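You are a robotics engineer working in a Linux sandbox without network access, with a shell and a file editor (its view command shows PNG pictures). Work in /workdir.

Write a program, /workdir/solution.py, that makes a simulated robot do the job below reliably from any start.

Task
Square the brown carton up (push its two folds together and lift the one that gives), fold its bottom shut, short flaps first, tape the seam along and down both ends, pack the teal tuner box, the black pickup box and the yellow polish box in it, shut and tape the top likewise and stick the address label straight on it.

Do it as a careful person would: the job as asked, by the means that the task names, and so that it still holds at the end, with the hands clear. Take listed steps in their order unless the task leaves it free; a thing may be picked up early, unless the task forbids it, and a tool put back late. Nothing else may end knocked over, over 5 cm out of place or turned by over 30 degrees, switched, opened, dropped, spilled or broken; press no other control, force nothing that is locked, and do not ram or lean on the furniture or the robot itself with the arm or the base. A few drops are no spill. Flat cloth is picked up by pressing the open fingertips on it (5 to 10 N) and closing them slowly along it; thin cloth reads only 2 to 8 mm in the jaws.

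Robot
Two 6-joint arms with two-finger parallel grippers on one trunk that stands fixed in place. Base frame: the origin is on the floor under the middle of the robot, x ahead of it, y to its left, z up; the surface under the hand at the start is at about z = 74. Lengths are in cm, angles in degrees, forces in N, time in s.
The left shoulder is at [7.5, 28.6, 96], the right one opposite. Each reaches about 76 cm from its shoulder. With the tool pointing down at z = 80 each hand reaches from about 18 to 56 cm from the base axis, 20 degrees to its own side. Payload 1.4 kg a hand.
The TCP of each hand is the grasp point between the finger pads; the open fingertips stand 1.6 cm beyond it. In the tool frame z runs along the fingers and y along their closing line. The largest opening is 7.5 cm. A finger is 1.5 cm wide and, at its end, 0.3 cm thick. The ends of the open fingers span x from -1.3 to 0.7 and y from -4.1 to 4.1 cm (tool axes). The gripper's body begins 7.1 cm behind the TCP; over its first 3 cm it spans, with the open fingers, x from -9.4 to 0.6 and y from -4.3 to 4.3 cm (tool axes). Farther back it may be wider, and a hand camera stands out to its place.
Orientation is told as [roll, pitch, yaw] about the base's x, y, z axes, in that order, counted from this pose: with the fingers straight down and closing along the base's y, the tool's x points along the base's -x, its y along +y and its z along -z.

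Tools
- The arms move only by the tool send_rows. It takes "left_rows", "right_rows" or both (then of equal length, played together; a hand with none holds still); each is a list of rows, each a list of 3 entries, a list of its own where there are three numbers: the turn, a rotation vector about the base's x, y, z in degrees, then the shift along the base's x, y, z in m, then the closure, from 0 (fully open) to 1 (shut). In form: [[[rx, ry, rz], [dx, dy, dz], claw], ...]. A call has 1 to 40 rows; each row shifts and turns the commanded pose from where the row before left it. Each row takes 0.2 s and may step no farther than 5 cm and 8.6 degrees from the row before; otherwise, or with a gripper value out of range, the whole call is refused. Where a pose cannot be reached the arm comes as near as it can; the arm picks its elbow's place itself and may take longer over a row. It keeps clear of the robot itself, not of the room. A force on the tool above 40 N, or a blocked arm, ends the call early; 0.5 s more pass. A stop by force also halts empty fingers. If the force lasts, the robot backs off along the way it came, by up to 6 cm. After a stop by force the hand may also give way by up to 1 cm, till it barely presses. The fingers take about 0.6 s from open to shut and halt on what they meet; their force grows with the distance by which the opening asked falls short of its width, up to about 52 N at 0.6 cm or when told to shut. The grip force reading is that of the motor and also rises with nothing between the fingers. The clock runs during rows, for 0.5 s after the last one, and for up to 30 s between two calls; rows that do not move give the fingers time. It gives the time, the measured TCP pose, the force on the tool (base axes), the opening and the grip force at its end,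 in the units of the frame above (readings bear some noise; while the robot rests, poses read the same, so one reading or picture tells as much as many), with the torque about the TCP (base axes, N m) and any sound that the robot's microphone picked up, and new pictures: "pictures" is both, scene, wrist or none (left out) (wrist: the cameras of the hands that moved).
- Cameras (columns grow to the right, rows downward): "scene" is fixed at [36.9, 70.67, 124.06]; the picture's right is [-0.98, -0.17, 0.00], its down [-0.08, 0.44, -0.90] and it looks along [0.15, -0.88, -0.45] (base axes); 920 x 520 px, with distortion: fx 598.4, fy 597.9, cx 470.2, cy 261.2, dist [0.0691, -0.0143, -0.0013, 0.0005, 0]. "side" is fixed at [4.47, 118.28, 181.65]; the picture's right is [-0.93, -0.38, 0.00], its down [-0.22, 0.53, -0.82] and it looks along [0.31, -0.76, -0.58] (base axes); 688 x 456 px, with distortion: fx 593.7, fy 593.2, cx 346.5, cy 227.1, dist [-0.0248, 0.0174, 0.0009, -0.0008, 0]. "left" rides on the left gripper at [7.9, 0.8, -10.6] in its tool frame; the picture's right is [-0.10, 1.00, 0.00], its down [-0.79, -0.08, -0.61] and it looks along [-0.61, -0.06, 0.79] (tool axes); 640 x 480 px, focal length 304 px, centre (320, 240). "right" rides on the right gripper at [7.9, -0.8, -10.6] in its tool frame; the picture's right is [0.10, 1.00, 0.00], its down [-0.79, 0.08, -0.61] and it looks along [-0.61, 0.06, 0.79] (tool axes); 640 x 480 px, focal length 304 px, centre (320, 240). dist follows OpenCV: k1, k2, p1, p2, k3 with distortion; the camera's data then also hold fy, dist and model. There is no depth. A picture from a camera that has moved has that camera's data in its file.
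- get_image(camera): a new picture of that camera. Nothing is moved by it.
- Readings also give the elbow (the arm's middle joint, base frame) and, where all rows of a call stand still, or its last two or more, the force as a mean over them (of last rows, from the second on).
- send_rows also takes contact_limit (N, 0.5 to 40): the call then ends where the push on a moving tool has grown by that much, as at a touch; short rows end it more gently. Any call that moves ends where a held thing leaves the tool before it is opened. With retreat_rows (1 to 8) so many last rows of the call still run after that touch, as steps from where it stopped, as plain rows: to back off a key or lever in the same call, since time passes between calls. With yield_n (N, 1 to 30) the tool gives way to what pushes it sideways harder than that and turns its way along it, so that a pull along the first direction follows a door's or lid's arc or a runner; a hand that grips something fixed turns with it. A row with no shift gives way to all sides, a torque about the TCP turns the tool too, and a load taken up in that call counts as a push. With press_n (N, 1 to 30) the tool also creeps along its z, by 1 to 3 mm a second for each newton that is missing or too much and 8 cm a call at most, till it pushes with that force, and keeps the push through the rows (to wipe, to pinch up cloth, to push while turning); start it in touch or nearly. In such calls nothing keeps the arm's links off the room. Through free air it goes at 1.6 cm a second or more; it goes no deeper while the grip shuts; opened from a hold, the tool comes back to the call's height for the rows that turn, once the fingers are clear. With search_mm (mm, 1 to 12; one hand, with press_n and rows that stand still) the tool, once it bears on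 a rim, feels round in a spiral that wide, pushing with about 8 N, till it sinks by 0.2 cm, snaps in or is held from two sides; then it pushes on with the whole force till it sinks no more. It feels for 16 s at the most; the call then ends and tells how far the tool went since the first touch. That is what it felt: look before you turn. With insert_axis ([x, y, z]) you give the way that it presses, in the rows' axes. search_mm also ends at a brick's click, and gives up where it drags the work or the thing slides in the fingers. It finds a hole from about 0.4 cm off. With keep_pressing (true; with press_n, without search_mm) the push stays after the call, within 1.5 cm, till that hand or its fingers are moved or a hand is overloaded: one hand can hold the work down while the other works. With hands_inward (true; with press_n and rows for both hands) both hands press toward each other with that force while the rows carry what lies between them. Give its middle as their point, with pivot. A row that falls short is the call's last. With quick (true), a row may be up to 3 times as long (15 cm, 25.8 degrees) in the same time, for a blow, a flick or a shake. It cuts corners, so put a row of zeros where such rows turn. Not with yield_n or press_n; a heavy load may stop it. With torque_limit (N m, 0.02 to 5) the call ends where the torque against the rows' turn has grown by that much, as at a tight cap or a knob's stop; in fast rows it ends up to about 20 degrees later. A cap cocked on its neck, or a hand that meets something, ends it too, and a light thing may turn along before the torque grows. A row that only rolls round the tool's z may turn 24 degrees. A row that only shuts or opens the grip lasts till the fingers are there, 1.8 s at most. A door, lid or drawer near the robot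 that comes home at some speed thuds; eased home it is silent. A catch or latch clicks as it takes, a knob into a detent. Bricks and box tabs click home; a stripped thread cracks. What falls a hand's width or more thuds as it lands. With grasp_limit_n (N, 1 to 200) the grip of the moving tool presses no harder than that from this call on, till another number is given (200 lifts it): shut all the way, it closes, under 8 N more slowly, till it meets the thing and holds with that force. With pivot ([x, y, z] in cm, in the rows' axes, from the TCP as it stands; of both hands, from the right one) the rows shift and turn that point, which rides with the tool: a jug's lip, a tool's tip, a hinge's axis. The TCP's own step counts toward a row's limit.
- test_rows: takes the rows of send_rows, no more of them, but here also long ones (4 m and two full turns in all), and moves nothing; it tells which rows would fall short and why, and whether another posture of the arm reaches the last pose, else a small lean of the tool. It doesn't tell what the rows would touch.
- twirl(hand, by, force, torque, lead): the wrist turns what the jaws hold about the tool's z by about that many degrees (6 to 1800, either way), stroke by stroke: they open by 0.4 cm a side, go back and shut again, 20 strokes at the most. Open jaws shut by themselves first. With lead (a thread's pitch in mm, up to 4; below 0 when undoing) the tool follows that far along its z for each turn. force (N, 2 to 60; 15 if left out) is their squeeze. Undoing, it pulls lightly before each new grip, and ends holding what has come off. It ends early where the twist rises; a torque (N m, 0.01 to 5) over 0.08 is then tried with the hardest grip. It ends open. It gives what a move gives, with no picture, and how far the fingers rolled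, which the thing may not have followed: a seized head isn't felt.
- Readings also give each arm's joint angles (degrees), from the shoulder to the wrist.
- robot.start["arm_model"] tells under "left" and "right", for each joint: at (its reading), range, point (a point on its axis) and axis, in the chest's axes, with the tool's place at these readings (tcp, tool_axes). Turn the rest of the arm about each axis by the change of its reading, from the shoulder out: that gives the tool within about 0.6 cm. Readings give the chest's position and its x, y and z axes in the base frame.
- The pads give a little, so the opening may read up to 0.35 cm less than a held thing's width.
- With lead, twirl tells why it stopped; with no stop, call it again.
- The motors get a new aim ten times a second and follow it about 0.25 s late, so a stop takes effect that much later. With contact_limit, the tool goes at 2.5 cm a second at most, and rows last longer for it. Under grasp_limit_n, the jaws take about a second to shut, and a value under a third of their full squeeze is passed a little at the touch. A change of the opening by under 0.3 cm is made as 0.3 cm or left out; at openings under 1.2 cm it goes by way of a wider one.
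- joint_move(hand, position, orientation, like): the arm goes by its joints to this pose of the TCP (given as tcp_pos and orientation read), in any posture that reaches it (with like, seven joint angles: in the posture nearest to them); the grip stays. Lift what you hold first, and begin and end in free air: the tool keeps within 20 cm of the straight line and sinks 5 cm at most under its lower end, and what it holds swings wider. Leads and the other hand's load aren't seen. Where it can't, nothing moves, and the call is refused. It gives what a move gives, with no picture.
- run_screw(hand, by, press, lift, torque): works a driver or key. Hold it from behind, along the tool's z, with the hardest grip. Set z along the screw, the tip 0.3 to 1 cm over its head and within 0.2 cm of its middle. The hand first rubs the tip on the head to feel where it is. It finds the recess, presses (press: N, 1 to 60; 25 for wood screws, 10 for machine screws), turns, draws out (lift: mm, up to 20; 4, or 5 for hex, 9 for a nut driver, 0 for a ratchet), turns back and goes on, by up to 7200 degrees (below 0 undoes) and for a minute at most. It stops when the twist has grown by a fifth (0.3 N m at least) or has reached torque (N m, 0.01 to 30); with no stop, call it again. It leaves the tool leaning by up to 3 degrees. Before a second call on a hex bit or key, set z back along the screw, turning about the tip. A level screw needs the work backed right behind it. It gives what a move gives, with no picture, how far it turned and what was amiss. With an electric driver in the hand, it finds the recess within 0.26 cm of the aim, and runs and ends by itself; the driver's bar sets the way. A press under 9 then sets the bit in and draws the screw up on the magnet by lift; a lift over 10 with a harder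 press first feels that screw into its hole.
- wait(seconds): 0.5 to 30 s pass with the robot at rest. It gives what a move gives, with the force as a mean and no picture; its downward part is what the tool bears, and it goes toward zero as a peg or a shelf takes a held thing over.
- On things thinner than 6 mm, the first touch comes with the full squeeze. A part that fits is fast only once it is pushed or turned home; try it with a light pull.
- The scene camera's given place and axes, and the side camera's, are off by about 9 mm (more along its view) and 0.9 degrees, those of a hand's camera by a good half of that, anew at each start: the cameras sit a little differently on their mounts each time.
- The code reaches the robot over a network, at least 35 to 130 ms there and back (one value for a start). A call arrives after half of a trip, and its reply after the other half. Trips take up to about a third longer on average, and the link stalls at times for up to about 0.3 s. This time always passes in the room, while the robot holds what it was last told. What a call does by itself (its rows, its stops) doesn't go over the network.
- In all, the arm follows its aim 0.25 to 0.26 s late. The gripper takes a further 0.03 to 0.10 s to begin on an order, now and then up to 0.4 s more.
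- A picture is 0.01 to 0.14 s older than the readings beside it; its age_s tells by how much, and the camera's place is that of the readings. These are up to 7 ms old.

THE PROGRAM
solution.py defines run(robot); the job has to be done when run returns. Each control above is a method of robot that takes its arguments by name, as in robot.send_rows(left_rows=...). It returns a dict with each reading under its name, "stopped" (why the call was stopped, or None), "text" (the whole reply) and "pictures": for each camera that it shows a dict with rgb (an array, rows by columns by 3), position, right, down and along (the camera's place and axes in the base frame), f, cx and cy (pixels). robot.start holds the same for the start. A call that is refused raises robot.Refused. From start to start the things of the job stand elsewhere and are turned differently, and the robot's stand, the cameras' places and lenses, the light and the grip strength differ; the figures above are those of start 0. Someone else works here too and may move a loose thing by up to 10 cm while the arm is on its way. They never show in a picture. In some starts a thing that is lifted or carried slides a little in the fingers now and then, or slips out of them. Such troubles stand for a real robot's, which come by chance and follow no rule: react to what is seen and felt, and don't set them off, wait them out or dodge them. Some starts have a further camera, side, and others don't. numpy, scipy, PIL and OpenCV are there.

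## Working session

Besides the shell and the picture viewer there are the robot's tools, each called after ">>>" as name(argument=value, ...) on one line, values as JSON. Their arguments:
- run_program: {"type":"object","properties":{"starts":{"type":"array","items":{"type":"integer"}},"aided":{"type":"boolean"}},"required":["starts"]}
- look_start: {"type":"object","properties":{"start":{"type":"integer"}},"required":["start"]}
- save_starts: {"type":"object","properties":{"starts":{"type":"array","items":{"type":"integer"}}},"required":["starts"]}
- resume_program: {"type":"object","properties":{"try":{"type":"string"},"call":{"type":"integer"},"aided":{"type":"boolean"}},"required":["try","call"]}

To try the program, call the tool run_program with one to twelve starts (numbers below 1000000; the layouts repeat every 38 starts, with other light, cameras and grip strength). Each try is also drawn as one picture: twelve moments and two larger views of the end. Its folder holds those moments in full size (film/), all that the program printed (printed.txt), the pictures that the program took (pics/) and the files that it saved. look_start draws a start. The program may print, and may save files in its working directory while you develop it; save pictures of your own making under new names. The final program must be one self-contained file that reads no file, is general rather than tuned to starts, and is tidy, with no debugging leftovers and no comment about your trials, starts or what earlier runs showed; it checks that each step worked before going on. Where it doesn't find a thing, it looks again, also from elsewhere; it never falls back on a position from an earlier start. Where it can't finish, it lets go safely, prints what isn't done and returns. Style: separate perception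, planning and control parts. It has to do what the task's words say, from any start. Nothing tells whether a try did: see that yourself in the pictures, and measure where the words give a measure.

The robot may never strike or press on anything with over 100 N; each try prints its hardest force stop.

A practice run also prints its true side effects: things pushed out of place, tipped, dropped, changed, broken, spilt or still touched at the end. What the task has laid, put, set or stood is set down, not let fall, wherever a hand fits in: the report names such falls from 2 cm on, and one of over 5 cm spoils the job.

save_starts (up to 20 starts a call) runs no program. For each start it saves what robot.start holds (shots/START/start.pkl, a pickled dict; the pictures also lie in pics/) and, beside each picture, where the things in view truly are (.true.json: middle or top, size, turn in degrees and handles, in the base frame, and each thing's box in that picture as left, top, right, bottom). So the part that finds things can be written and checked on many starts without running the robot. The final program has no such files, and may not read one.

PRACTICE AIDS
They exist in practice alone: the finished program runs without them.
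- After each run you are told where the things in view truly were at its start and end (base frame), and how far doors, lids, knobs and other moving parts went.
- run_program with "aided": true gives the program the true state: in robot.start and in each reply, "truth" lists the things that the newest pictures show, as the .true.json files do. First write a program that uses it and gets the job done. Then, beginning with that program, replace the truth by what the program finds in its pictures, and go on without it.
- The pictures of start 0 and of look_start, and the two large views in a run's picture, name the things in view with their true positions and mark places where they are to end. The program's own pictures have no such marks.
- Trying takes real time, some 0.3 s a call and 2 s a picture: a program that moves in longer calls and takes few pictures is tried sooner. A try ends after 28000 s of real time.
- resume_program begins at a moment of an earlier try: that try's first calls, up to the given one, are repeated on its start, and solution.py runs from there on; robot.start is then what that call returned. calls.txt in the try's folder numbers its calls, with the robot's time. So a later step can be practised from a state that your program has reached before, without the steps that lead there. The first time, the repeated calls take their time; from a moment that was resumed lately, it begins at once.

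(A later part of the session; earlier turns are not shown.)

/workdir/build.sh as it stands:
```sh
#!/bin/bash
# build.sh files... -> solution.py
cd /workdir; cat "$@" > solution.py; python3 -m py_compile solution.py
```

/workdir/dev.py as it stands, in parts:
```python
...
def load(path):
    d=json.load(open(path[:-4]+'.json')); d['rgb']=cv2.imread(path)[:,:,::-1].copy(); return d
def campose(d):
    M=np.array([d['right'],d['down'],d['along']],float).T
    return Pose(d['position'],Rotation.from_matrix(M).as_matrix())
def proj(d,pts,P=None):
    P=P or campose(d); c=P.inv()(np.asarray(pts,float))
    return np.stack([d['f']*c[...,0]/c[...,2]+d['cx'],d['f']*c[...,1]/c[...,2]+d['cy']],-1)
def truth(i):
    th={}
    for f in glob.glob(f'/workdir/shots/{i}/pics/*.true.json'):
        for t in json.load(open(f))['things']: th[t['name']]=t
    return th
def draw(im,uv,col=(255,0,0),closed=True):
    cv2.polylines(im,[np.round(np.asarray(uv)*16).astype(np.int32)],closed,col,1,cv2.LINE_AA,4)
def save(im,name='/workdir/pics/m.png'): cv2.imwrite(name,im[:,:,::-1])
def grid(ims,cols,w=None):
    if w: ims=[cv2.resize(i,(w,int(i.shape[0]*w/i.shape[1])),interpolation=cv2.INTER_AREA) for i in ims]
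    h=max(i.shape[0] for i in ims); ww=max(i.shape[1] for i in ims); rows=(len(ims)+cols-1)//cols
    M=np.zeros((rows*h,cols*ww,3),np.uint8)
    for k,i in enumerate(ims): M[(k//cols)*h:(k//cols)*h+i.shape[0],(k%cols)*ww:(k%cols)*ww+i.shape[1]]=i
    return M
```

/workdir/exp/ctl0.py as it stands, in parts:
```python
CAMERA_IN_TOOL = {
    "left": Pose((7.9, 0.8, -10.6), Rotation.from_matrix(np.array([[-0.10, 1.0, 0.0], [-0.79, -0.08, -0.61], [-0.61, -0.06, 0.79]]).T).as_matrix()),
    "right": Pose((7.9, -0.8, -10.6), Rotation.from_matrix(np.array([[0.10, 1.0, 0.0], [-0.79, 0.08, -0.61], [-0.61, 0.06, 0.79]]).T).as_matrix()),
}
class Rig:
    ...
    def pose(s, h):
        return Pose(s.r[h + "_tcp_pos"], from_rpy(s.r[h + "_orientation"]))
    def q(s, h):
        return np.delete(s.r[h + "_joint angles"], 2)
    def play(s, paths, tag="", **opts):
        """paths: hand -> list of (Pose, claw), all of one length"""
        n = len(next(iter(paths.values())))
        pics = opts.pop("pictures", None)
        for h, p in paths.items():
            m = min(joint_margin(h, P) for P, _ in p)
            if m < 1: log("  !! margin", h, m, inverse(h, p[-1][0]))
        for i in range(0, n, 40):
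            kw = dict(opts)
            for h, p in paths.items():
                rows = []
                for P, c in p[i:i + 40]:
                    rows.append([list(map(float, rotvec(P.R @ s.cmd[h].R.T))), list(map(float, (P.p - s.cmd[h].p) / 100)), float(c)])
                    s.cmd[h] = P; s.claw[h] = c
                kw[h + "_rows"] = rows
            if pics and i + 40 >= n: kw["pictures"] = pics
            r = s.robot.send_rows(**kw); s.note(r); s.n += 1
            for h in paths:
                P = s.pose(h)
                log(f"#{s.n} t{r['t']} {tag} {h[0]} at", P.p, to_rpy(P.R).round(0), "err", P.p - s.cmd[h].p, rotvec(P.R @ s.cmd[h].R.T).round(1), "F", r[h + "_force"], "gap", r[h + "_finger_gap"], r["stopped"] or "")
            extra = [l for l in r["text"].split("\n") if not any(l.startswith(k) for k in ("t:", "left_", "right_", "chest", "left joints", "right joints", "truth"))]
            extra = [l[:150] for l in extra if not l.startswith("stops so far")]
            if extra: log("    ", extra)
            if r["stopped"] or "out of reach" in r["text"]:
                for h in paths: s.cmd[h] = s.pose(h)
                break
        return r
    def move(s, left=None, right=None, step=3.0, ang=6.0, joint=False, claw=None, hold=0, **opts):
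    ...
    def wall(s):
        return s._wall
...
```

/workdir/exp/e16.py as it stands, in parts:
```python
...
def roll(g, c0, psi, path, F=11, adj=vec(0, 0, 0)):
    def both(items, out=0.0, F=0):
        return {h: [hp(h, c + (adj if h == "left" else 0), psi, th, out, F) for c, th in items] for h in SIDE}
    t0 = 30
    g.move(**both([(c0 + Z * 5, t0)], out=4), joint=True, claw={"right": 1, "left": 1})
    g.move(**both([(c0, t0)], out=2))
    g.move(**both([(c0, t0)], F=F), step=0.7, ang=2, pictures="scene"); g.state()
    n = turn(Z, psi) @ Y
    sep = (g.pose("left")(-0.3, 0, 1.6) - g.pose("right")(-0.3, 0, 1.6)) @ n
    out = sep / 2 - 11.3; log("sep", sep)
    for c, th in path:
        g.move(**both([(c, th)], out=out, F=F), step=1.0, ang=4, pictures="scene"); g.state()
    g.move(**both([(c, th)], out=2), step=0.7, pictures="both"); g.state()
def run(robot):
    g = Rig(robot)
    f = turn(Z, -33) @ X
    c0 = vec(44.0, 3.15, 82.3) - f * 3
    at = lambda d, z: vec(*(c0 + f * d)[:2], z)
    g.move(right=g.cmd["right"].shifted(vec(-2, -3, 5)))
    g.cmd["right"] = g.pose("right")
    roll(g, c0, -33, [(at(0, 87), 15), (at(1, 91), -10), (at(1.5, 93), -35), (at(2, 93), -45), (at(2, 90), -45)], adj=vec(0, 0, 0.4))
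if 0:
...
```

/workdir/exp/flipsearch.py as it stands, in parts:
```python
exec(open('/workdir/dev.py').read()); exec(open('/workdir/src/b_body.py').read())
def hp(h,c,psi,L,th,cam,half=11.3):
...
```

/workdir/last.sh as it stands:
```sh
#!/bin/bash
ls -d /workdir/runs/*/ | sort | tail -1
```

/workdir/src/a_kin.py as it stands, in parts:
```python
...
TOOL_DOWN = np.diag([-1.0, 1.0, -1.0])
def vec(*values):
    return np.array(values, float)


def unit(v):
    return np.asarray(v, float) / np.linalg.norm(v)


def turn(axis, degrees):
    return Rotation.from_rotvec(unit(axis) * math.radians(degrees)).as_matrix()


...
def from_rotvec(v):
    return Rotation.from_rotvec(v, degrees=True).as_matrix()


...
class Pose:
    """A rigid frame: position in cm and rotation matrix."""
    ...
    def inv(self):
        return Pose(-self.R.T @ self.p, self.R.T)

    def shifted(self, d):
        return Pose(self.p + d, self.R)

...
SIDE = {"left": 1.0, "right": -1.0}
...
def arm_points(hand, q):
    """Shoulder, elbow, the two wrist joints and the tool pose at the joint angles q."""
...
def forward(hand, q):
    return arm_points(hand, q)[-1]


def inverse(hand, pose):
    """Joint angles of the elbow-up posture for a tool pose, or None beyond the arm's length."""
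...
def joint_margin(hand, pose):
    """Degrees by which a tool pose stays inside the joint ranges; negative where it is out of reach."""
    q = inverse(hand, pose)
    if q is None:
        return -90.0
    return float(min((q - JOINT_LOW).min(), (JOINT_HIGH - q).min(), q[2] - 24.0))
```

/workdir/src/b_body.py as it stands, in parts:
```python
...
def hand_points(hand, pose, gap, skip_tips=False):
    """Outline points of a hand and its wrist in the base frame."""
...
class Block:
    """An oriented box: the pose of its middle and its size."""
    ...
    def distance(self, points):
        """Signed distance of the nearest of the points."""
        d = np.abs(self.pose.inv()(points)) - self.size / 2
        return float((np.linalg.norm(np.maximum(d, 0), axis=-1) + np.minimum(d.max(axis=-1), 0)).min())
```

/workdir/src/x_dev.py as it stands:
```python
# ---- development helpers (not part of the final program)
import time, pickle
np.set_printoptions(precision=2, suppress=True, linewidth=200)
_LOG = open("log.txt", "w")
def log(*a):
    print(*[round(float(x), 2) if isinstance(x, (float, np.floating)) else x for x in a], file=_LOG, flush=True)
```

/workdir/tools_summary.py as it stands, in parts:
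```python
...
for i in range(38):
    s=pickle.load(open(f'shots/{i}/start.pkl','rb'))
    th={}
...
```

>>> resume_program(try="runs/024_start35", call=40, aided=true)

```text
start 35: the program ran to its end; ended at 86 s after 10 calls; force stops 0; side effects: none; picture: runs/028_start35/film.png
truly, at the start (base frame, cm): brown carton middle [46.5, 5.5, 74.2], turned -90.0 degrees; teal tuner box middle [42.6, -37.8, 76.0], turned 83.0 degrees; brown carton inside top [42.0, 5.5, 82.3], turned -90.0 degrees; black pickup box middle [34.5, -32.0, 75.7], turned -90.0 degrees; yellow polish box middle [48.4, -27.3, 75.7], turned 3.0 degrees; address label middle [63.5, -33.0, 81.5], turned -90.0 degrees; brown carton front bottom flap middle [37.4, 5.5, 74.2], turned to 0.0 degrees (shut 90.0, open 0.0); brown carton left bottom flap middle [37.8, 8.5, 74.8], turned to 0.0 degrees (shut 90.0, open 0.0); brown carton back bottom flap middle [37.4, -10.5, 75.1], turned to 0.0 degrees (shut 90.0, open 0.0); brown carton left wall middle [46.5, 8.5, 74.8], turned to 2.0 degrees (shut 90.0, open 0.0); brown carton back wall middle [46.5, -10.5, 75.1], turned to 178.0 degrees (shut 90.0, open 0.0); brown carton back top flap middle [55.6, -10.5, 75.1], turned to 0.0 degrees (shut 90.0, open 0.0); brown carton left top flap middle [55.2, 8.5, 74.8], turned to 0.0 degrees (shut 90.0, open 0.0); brown carton front top flap middle [55.6, 5.5, 74.2], turned to 0.0 degrees (shut 90.0, open 0.0); red tape gun middle [48.9, 27.2, 76.9], turned 5.0 degrees; label feeder middle [66.1, -33.0, 77.7], turned -90.0 degrees
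truly, at the end (base frame, cm): brown carton middle [38.9, 7.0, 74.2], turned -102.0 degrees; teal tuner box middle [42.6, -37.8, 76.0], turned 83.0 degrees; black pickup box middle [34.5, -32.0, 75.7], turned -90.0 degrees; yellow polish box middle [48.5, -28.6, 75.7], turned -1.0 degrees; address label middle [63.5, -33.0, 81.5], turned -90.0 degrees; brown carton right wall middle [36.2, -4.9, 82.3], turned to 82.5 degrees (shut 90.0, open 0.0); brown carton left top flap middle [49.6, 15.0, 82.3], turned to 1.2 degrees (shut 90.0, open 0.0); brown carton right top flap middle [44.8, -6.8, 82.3], turned to -0.0 degrees (shut 90.0, open 0.0); brown carton right bottom flap middle [27.7, -3.0, 82.3], turned to 1.0 degrees (shut 90.0, open 0.0); brown carton left wall middle [41.0, 16.9, 82.3], turned to 82.5 degrees (shut 90.0, open 0.0); brown carton back top flap middle [47.3, 3.0, 90.4], turned to 0.0 degrees (shut 90.0, open 0.0); brown carton back wall middle [38.4, 5.0, 90.4], turned to 97.5 degrees (shut 90.0, open 0.0); brown carton back bottom flap middle [29.5, 7.0, 90.4], turned to 0.3 degrees (shut 90.0, open 0.0); red tape gun middle [48.9, 27.4, 76.9], turned 5.0 degrees; brown carton left bottom flap middle [32.5, 18.8, 82.3], turned to 0.0 degrees (shut 90.0, open 0.0); brown carton front top flap middle [47.8, 5.0, 74.3], turned to 1.2 degrees (shut 90.0, open 0.0)
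truly, parts that move: brown carton front bottom flap turns from 90 (shut) to 0 (open) degrees: 0 at the start, 0 to 0.9 on the way, 0.9 at the end; brown carton left bottom flap turns from 90 (shut) to 0 (open) degrees: 0 at the start, 0 to 0 on the way, 0 at the end; brown carton back bottom flap turns from 90 (shut) to 0 (open) degrees: 0 at the start, 0 to 0.3 on the way, 0.3 at the end; brown carton left wall turns from 90 (shut) to 0 (open) degrees: 2 at the start, 2 to 88.3 on the way, 82.5 at the end; brown carton back wall turns from 90 (shut) to 0 (open) degrees: 178 at the start, 91.7 to 178 on the way, 97.5 at the end; brown carton back top flap turns from 90 (shut) to 0 (open) degrees: 0 at the start, 0 to 0 on the way, 0 at the end; brown carton left top flap turns from 90 (shut) to 0 (open) degrees: 0 at the start, 0 to 1.3 on the way, 1.2 at the end; brown carton front top flap turns from 90 (shut) to 0 (open) degrees: 0 at the start, 0 to 1.2 on the way, 1.2 at the end
```

```bash
cd /workdir && cat $(./last.sh)log.txt
```

```text
#1 t68.8  r at [ 33.4  -11.67  91.38] [ 64. -24.   9.] err [-0.04 -0.02 -0.23] [-0.2  0.2  0. ] F [1.1, 0.3, -2.9] gap 0.0 
#2 t71.9  l at [49.35 19.11 88.16] [-38. -34. -33.] err [-0.19  0.14 -0.4 ] [0.6 0.6 0. ] F [7.3, 0.3, -0.1] gap 0.0 
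#2 t71.9  r at [31.59 -8.46 88.49] [ 38. -30. -32.] err [-0.28 -0.07  0.25] [-0.3 -0.1  0.8] F [2.7, 1.4, -0.5] gap 0.0 
#3 t72.9  l at [48.51 17.54 83.37] [-37. -35. -34.] err [ 0.06  0.25 -0.19] [ 0.4 -0.2 -0.3] F [-0.1, 0.6, 1.1] gap 0.0 
#3 t72.9  r at [32.77 -6.8  83.64] [ 38. -30. -32.] err [-0.19 -0.09  0.4 ] [-0.  -0.3  0.8] F [-0.7, -1.3, 3.2] gap 0.0 
#4 t75.2  l at [46.95 15.36 83.7 ] [-40. -36. -33.] err [ 1.43  1.5  -0.98] [ 4.1 -4.9 -0.1] F [1.9, 8.0, -0.6] gap 0.0 
#4 t75.2  r at [34.08 -4.73 83.94] [ 39. -30. -33.] err [-1.11 -1.93 -1.64] [-5.8  2.5 -0.7] F [-5.0, -8.4, 4.0] gap 0.0 
   carton [44.4, 3.2, 74.2] -123.0 0 wall 87.1 B [0.0, 1.2, 0.9, 0.0] T [1.3, -0.0, None, 0.0]
sep 21.82
#5 t76.8  l at [46.81 15.09 88.1 ] [-39. -35. -33.] err [ 1.45  1.56 -1.33] [ 4.5 -5.2 -0.3] F [2.7, 7.2, -1.8] gap 0.0 
#5 t76.8  r at [34.26 -5.19 88.08] [ 37. -16. -33.] err [-1.61 -2.17 -2.23] [-6.5  3.8 -0.6] F [-4.3, -7.4, -3.0] gap 0.0 
   carton [42.5, 4.6, 77.6] -123.0 16 wall 84.0 B [0.0, 1.2, 0.9, 0.0] T [1.3, -0.0, None, 0.0]
#6 t78.8  l at [47.96 14.45 92.47] [-39. -34. -34.] err [ 1.71  1.51 -1.02] [ 4.5 -5.8 -0.5] F [-1.8, 7.2, 0.4] gap 0.0 
#6 t78.8  r at [35.61 -6.12 92.23] [ 37.   9. -33.] err [-1.53 -1.57 -1.49] [-4.9  3.3 -0.2] F [-8.3, -8.9, -1.5] gap 0.0 
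   carton [40.8, 6.0, 82.0] -123.0 37 wall 83.0 B [0.0, 1.2, 0.9, 0.0] T [1.3, -0.0, None, 0.0]
#7 t80.7  l at [48.59 14.31 94.4 ] [-39. -33. -34.] err [ 1.88  1.68 -1.14] [ 4.2 -6.1 -0.2] F [-1.8, 6.4, -0.5] gap 0.0 
#7 t80.7  r at [36.35 -6.59 93.96] [ 36.  34. -34.] err [-1.26 -0.98 -1.03] [-4.2  2.5 -0.2] F [-6.8, -8.3, -2.1] gap 0.0 
   carton [39.2, 7.3, 84.8] -123.0 54 wall 82.5 B [0.0, 1.2, 0.9, 0.0] T [1.3, -0.0, None, 0.0]
#8 t81.9  l at [49.09 14.02 94.53] [-38. -33. -34.] err [ 1.96  1.68 -1.02] [ 4.1 -6.6 -0.2] F [-2.4, 7.8, -0.1] gap 0.0 
#8 t81.9  r at [36.89 -6.89 93.9 ] [ 35.  44. -35.] err [-1.12 -0.77 -0.87] [-4.4  2.4 -0.1] F [-10.0, -7.1, -0.5] gap 0.0 
   carton [39.4, 7.4, 85.1] -123.0 57 wall 82.0 B [0.0, 1.2, 0.9, 0.0] T [1.3, -0.0, None, 0.0]
#9 t83.3  l at [49.27 13.9  91.7 ] [-39. -34. -34.] err [ 2.15  1.56 -0.83] [ 3.7 -7.1 -0. ] F [0.7, 8.1, 4.5] gap 0.0 
#9 t83.3  r at [36.47 -6.64 92.04] [ 37.  48. -34.] err [-1.57 -0.53  0.25] [-1.3  4.6  0.3] F [-6.6, -8.0, 4.2] gap 0.0 
   carton [38.8, 7.7, 84.4] -123.0 56 wall 82.4 B [0.0, 1.2, 0.9, 0.0] T [1.2, -0.0, None, 0.0]
#10 t85.7  l at [50.19 16.27 91.3 ] [-38. -32. -33.] err [ 0.02  0.1  -0.02] [0.  0.  0.2] F [-7.0, 0.5, -0.3] gap 0.0 
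#10 t85.7  r at [35.81 -8.56 91.51] [ 39.  45. -32.] err [-0.14  0.1   0.41] [ 0.8 -0.4 -0.1] F [3.5, -0.3, -1.5] gap 0.0 
   carton [38.9, 7.0, 74.2] -102.0 0 wall 82.5 B [0.0, 1.0, 0.9, 0.3] T [1.2, -0.0, 1.2, 0.0]
```

```bash
cd /workdir && python3 - <<'EOF'
s=open('exp/e16.py').read()
s=s.replace("""    g.move(**both([(c0, t0)], F=F), step=0.7""","""    g.move(**both([(c0, t0)], out=-0.6), step=0.7)
    g.move(**both([(c0, t0)], out=-0.4, F=F), step=0.7""")
s=s[:s.index("def run")]+'''def run(robot):
    g = Rig(robot)
    f = turn(Z, -33) @ X
    c0 = vec(44.0, 3.15, 81.5) - f * 4.2
    at = lambda d, z: vec(*(c0 + f * d)[:2], z)
    g.move(right=g.cmd["right"].shifted(vec(-2, -3, 5)))
    roll(g, c0, -33, [(at(0, 87), 15), (at(1, 91), -10), (at(2, 93.5), -35), (at(3.5, 93.5), -45), (at(3.5, 91.2), -45)], adj=vec(0, 0, 0.4))
'''
open('exp/e16.py','w').write(s)
EOF
./build.sh src/a_kin.py src/x_dev.py exp/ctl0.py exp/e16.py
```

```text
(no output)
```

>>> resume_program(try="runs/024_start35", call=40, aided=true)

```text
start 35: the program ran to its end; ended at 85 s after 11 calls; force stops 1, the hardest at 41 N; side effects: none; picture: runs/029_start35/film.png
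truly, at the start (base frame, cm): brown carton middle [46.5, 5.5, 74.2], turned -90.0 degrees; teal tuner box middle [42.6, -37.8, 76.0], turned 83.0 degrees; brown carton inside top [42.0, 5.5, 82.3], turned -90.0 degrees; black pickup box middle [34.5, -32.0, 75.7], turned -90.0 degrees; yellow polish box middle [48.4, -27.3, 75.7], turned 3.0 degrees; address label middle [63.5, -33.0, 81.5], turned -90.0 degrees; brown carton front bottom flap middle [37.4, 5.5, 74.2], turned to 0.0 degrees (shut 90.0, open 0.0); brown carton left bottom flap middle [37.8, 8.5, 74.8], turned to 0.0 degrees (shut 90.0, open 0.0); brown carton back bottom flap middle [37.4, -10.5, 75.1], turned to 0.0 degrees (shut 90.0, open 0.0); brown carton left wall middle [46.5, 8.5, 74.8], turned to 2.0 degrees (shut 90.0, open 0.0); brown carton back wall middle [46.5, -10.5, 75.1], turned to 178.0 degrees (shut 90.0, open 0.0); brown carton back top flap middle [55.6, -10.5, 75.1], turned to 0.0 degrees (shut 90.0, open 0.0); brown carton left top flap middle [55.2, 8.5, 74.8], turned to 0.0 degrees (shut 90.0, open 0.0); brown carton front top flap middle [55.6, 5.5, 74.2], turned to 0.0 degrees (shut 90.0, open 0.0); red tape gun middle [48.9, 27.2, 76.9], turned 5.0 degrees; label feeder middle [66.1, -33.0, 77.7], turned -90.0 degrees
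truly, at the end (base frame, cm): brown carton middle [46.0, 5.5, 74.2], turned -107.0 degrees; teal tuner box middle [42.6, -37.8, 76.0], turned 83.0 degrees; black pickup box middle [34.5, -32.0, 75.7], turned -90.0 degrees; yellow polish box middle [48.5, -28.6, 75.7], turned -1.0 degrees; address label middle [63.5, -33.0, 81.5], turned -90.0 degrees; brown carton left wall middle [48.9, 14.8, 82.3], turned to 79.7 degrees (shut 90.0, open 0.0); brown carton right bottom flap middle [33.9, -3.9, 82.2], turned to 1.2 degrees (shut 90.0, open 0.0); brown carton right wall middle [42.2, -6.6, 82.2], turned to 79.7 degrees (shut 90.0, open 0.0); brown carton left top flap middle [57.2, 12.1, 82.3], turned to 1.2 degrees (shut 90.0, open 0.0); brown carton left bottom flap middle [40.5, 17.4, 82.3], turned to 0.2 degrees (shut 90.0, open 0.0); brown carton back bottom flap middle [36.4, 5.5, 90.3], turned to 0.1 degrees (shut 90.0, open 0.0); brown carton back wall middle [45.1, 2.8, 90.3], turned to 100.3 degrees (shut 90.0, open 0.0); brown carton back top flap middle [53.9, 0.1, 90.3], turned to 0.0 degrees (shut 90.0, open 0.0); brown carton right top flap middle [50.6, -9.2, 82.2], turned to -0.0 degrees (shut 90.0, open 0.0); red tape gun middle [48.9, 27.4, 76.9], turned 5.0 degrees; brown carton front top flap middle [54.7, 2.8, 74.3], turned to 1.3 degrees (shut 90.0, open 0.0)
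truly, parts that move: brown carton front bottom flap turns from 90 (shut) to 0 (open) degrees: 0 at the start, 0 to 0.9 on the way, 0.9 at the end; brown carton left bottom flap turns from 90 (shut) to 0 (open) degrees: 0 at the start, 0 to 0.2 on the way, 0.2 at the end; brown carton back bottom flap turns from 90 (shut) to 0 (open) degrees: 0 at the start, 0 to 0.1 on the way, 0.1 at the end; brown carton left wall turns from 90 (shut) to 0 (open) degrees: 2 at the start, 2 to 88.3 on the way, 79.7 at the end; brown carton back wall turns from 90 (shut) to 0 (open) degrees: 178 at the start, 91.7 to 178 on the way, 100.3 at the end; brown carton back top flap turns from 90 (shut) to 0 (open) degrees: 0 at the start, 0 to 0 on the way, 0 at the end; brown carton left top flap turns from 90 (shut) to 0 (open) degrees: 0 at the start, 0 to 1.3 on the way, 1.2 at the end; brown carton front top flap turns from 90 (shut) to 0 (open) degrees: 0 at the start, 0 to 1.3 on the way, 1.3 at the end
```

```bash
cd /workdir && cat $(./last.sh)log.txt
```

```text
#1 t68.8  r at [ 33.4  -11.66  91.44] [ 64. -24.   9.] err [-0.04 -0.01 -0.17] [-0.2  0.1 -0.1] F [1.8, 0.2, -2.2] gap 0.0 
#2 t72.0  l at [48.35 19.78 87.42] [-38. -34. -33.] err [-0.18  0.15 -0.34] [ 0.6  0.8 -0.1] F [6.6, 0.3, 0.0] gap 0.0 
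#2 t72.0  r at [30.56 -7.81 87.47] [ 38. -30. -32.] err [-0.3  -0.07  0.03] [-0.2  0.2  0.8] F [3.1, 1.7, -1.0] gap 0.0 
#3 t73.0  l at [47.48 18.25 82.59] [-37. -35. -34.] err [ 0.04  0.3  -0.17] [ 0.5 -0.1 -0.4] F [0.2, 0.5, 1.1] gap 0.0 
#3 t73.0  r at [31.18 -5.98 84.06] [ 39. -29. -30.] err [-0.77  0.08  1.62] [1.2 0.6 3. ] F [4.2, -11.8, 23.7] gap 0.0 
     ["right hand out of reach, approached as far as the arm can: row 2 (row 2: the arm would meet the robot's body; short by 1.2 cm and 0.0 degrees)"]
#4 t73.7  l at [47.05 17.73 82.38] [-38. -35. -33.] err [ 1.02  1.96 -0.38] [ 0.4  0.4 -0.4] F [4.8, 1.0, -2.3] gap 0.0 
#4 t73.7  r at [31.11 -5.82 84.02] [ 39. -29. -30.] err [-2.26 -1.94  1.58] [1.1 0.7 3.4] F [6.9, -15.4, 26.1] gap 0.0 
     ["right hand out of reach, approached as far as the arm can: row 1 (row 1: the arm would meet the robot's body; short by 0.6 cm and 1.0 degrees)"]
#5 t74.9  l at [46.56 17.09 82.77] [-39. -35. -32.] err [ 2.26  2.88 -1.11] [ 4.8 -4.2  0.5] F [-1.3, 0.2, 0.0] gap 0.0 stopped in row 3 (right hand): the force on the tool passed its limit at 41 N (the readings are from after the stop) (hand on the robot's body); the commanded pose is now the measured one
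#5 t74.9  r at [30.91 -4.94 83.85] [ 38. -28. -27.] err [-3.5  -3.18 -0.95] [-5.5  4.8  5.8] F [1.2, -2.8, 3.2] gap 0.0 stopped in row 3 (right hand): the force on the tool passed its limit at 41 N (the readings are from after the stop) (hand on the robot's body); the commanded pose is now the measured one
     ["stopped in row 3 (right hand): the force on the tool passed its limit at 41 N (the readings are from after the stop) (hand on the robot's body); the c"]
   carton [44.1, 3.3, 74.2] -123.0 0 wall 88.3 B [0.0, 1.2, 0.9, 0.0] T [1.3, -0.0, None, 0.0]
sep 24.91
#6 t77.1  l at [45.91 16.15 88.79] [-43. -33. -31.] err [ 0.66  0.69 -0.65] [ 2.3 -1.9 -0.2] F [-2.7, 1.7, -0.2] gap 0.0 
#6 t77.1  r at [33.55 -4.84 88.94] [ 41. -16. -35.] err [-0.49 -1.18 -1.38] [-3.8  1.5 -1.3] F [-2.2, -3.3, -2.4] gap 0.0 
   carton [43.8, 4.0, 75.4] -120.0 6 wall 86.4 B [0.0, 1.2, 0.9, 0.0] T [1.3, -0.0, None, 0.0]
#7 t79.1  l at [46.81 15.48 92.98] [-44. -33. -31.] err [ 0.68  0.61 -0.52] [ 1.5 -2.5 -0.3] F [-2.5, 1.5, -0.6] gap 0.0 
#7 t79.1  r at [34.95 -6.04 92.88] [ 40.   8. -33.] err [-0.36 -0.83 -0.84] [-3.3  1.3 -0.6] F [-4.6, -3.8, -1.8] gap 0.0 
   carton [42.1, 5.4, 78.7] -120.0 21 wall 84.2 B [0.1, 1.2, 0.9, 0.0] T [1.3, -0.0, None, 0.0]
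#8 t81.2  l at [47.18 14.51 95.89] [-46. -31. -29.] err [ 0.18  0.22 -0.16] [ 0.4 -0.7 -0.1] F [-5.3, -0.8, -1.0] gap 0.0 
#8 t81.2  r at [36.21 -6.86 95.19] [ 41.  33. -32.] err [ 0.03 -0.32 -0.31] [-1.7 -0.1 -0.2] F [-1.6, 0.9, 0.8] gap 0.0 
   carton [46.0, 5.5, 74.2] -107.0 0 wall 79.7 B [0.2, 1.2, 0.9, 0.1] T [1.2, -0.0, None, 0.0]
#9 t82.3  l at [48.33 13.56 95.94] [-46. -30. -29.] err [ 0.07  0.13 -0.12] [ 0.2 -0.4 -0.1] F [-5.8, 0.4, -0.4] gap 0.0 
#9 t82.3  r at [37.49 -7.88 94.95] [ 40.  44. -32.] err [ 0.07 -0.32 -0.37] [-1.6  0.3 -0. ] F [-4.4, 1.0, -0.3] gap 0.0 
   carton [46.0, 5.5, 74.2] -107.0 0 wall 79.7 B [0.2, 1.2, 0.9, 0.1] T [1.2, -0.0, None, 0.0]
#10 t83.5  l at [48.26 13.52 93.71] [-46. -30. -29.] err [ 0.02  0.09 -0.03] [ 0.2 -0.2 -0. ] F [-0.8, 1.7, 2.0] gap 0.0 
#10 t83.5  r at [37.57 -7.9  92.76] [ 40.  44. -32.] err [ 0.13 -0.34 -0.27] [-1.7  0.5 -0.1] F [-0.3, 0.5, 1.8] gap 0.0 
   carton [46.0, 5.5, 74.2] -107.0 0 wall 79.7 B [0.2, 1.2, 0.9, 0.1] T [1.2, -0.0, None, 0.0]
#11 t85.3  l at [50.37 16.02 92.53] [-38. -31. -33.] err [-0.06  0.01  0.01] [-0.2  0.2 -0.1] F [-6.4, -0.8, -1.7] gap 0.0 
#11 t85.3  r at [36.2  -9.07 92.09] [ 36.  45. -34.] err [-0.   -0.25 -0.21] [-1.1  0.4  0.2] F [3.8, -0.5, -0.9] gap 0.0 
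   carton [46.0, 5.5, 74.2] -107.0 0 wall 79.7 B [0.2, 1.2, 0.9, 0.1] T [1.2, -0.0, 1.3, 0.0]
```

```bash
cd /workdir
cat > /tmp/top.py <<'EOF'
exec(open('/workdir/dev.py').read())
import sys
ims=[]
S=3.4
for i in map(int,sys.argv[1:]):
    st=pickle.load(open(f'shots/{i}/start.pkl','rb'))
    ys,xs=np.meshgrid(np.arange(55,-55,-1/S),np.arange(90,10,-1/S))
    pts=np.stack([xs,ys,0*xs+74],-1); im=np.zeros(xs.shape+(3,),np.uint8)
    for cam in ('left','right','side','scene'):
        if cam not in st['pictures'] or cam in('left','right'): continue
        d=st['pictures'][cam]; uv=proj(d,pts).astype(np.float32); H,W=d['rgb'].shape[:2]
        ok=(uv[...,0]>0)&(uv[...,0]<W-1)&(uv[...,1]>0)&(uv[...,1]<H-1)&(campose(d).inv()(pts)[...,2]>0)
        im[ok]=cv2.remap(d['rgb'],uv[...,0],uv[...,1],cv2.INTER_LINEAR)[ok]
    px=lambda p:np.stack([(55-p[...,1])*S,(90-p[...,0])*S],-1)
    for n,t in truth(i).items():
        if 'size' in t and 'centre' in t:
            P=Pose(t['centre'],turn(Z,t['yaw'])); a,b=t['size'][0]/2,t['size'][1]/2
            c=np.array([(-a,-b,0),(a,-b,0),(a,b,0),(-a,b,0)]) if n!='brown carton' else np.array([(-11,-13,0),(27,-13,0),(27,13,0),(-11,13,0)])
            draw(im,px(P(c)),(0,0,255))
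    for x in range(20,90,10): cv2.line(im,(0,int((90-x)*S)),(12,int((90-x)*S)),(0,255,0),1); cv2.putText(im,str(x),(14,int((90-x)*S)+4),0,0.35,(0,255,0))
    cv2.drawMarker(im,tuple(px(vec(45,0,0)).astype(int)),(255,0,0),0,12)
    cv2.putText(im,str(i),(340,15),0,0.5,(0,255,0))
    ims.append(im)
save(grid(ims,5))
EOF
python3 /tmp/top.py $(seq 0 19)
```

```text
(no output)
```

View /workdir/pics/m.png

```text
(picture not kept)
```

```bash
cd /workdir && python3 /tmp/top.py $(seq 20 37) && cp pics/m.png pics/m2.png
```

```text
(no output)
```

View /workdir/pics/m2.png

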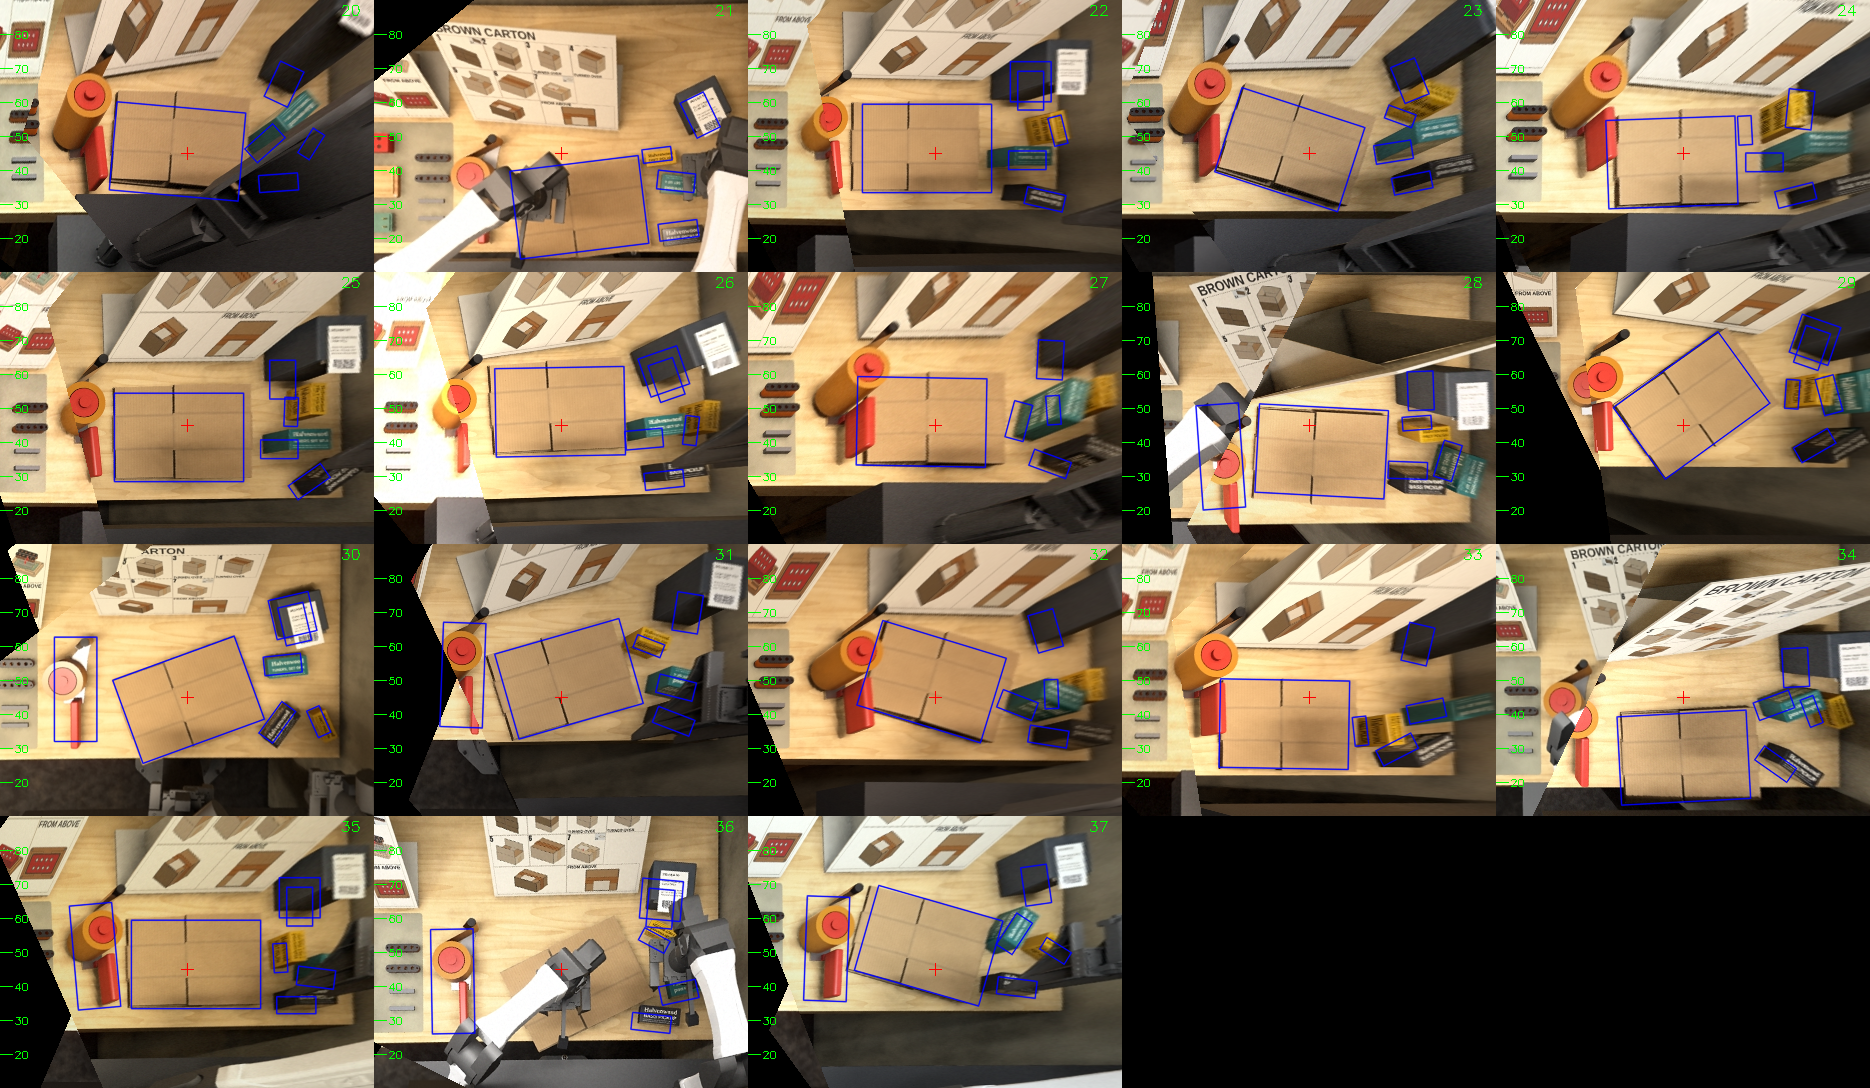

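```bash
cd /workdir
python3 - <<'EOF'
s=open('src/a_kin.py').read()
s=s.replace('''    return Rotation.from_rotvec(unit(axis) * math.radians(degrees)).as_matrix()
''','''    x, y, z = axis
    n = math.sqrt(x * x + y * y + z * z)
    x, y, z = x / n, y / n, z / n
    c, s = math.cos(math.radians(degrees)), math.sin(math.radians(degrees))
    k = 1 - c
    return np.array([[c + x * x * k, x * y * k - z * s, x * z * k + y * s],
                     [x * y * k + z * s, c + y * y * k, y * z * k - x * s],
                     [x * z * k - y * s, y * z * k + x * s, c + z * z * k]])
''')
open('src/a_kin.py','w').write(s)
EOF
cat > exp/e18.py <<'EOF'
def run(robot):
    g = Rig(robot)
    rng = np.random.default_rng(1)
    shelf = Block(Pose((0, 0, 86)), (40, 120, 14))
    park = {h: Pose((30, 38 * SIDE[h], 100), TOOL_DOWN) for h in SIDE}
    g.move(**park, joint=True)
    data = []
    def safe(h, P):
        if joint_margin(h, P) < 6: return False
        pts = hand_points(h, P, 7.5); q = inverse(h, P); s, e, *_ = arm_points(h, q)
        cam = P(8.3, 0, -11)
        if min(np.linalg.norm(cam - (s + (e - s) * t)) for t in np.linspace(-0.2, 1, 8)) < 9: return False
        return pts[:, 2].min() > 83.5 and shelf.distance(pts) > 0 and (pts[:, 0] - 0.4 * (pts[:, 2] - 74)).max() < 56 and np.abs(pts[:, 1]).max() < 48 and (pts[:, 1] * SIDE[h]).min() > -22
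    for h in SIDE:
        n = 0
        while n < 36:
            p = vec(rng.uniform(30, 55), SIDE[h] * rng.uniform(-10, 32), rng.uniform(85, 100))
            R = turn(Z, rng.uniform(-100, 100)) @ turn(Y, -rng.uniform(-5, 75)) @ turn(X, rng.uniform(-40, 40)) @ TOOL_DOWN
            P = Pose(p, R); C = P @ CAMERA_IN_TOOL[h]
            d = C.R @ unit(vec(0, -0.4, 1))
            if d[2] > -0.55: continue
            hit = C.p + d * (74 - C.p[2]) / d[2]
            if not (35 < hit[0] < 65 and abs(hit[1]) < 35): continue
            if not safe(h, P): continue
            qa, qb = inverse(h, g.cmd[h]), inverse(h, P)
            if not all(safe(h, forward(h, qa + (qb - qa) * t)) for t in np.linspace(0.1, 0.9, 9)): continue
            r = g.move(**{h: P}, joint=True, step=4, ang=8, pictures="wrist"); n += 1
            d = r["pictures"][h]
            data.append(dict(hand=h, pic=d, q=g.q(h), pose=(g.pose(h).p, g.pose(h).R), qprev=qa, force=r[h + "_force"], torque=r[h + "_wrist_torque"], truth=r.get("truth")))
        g.move(**{h: park[h]}, joint=True)
    pickle.dump(data, open("calib.pkl", "wb"))
EOF
./build.sh src/a_kin.py src/b_body.py src/x_dev.py exp/ctl0.py exp/e18.py
```

```text
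(no output)
```

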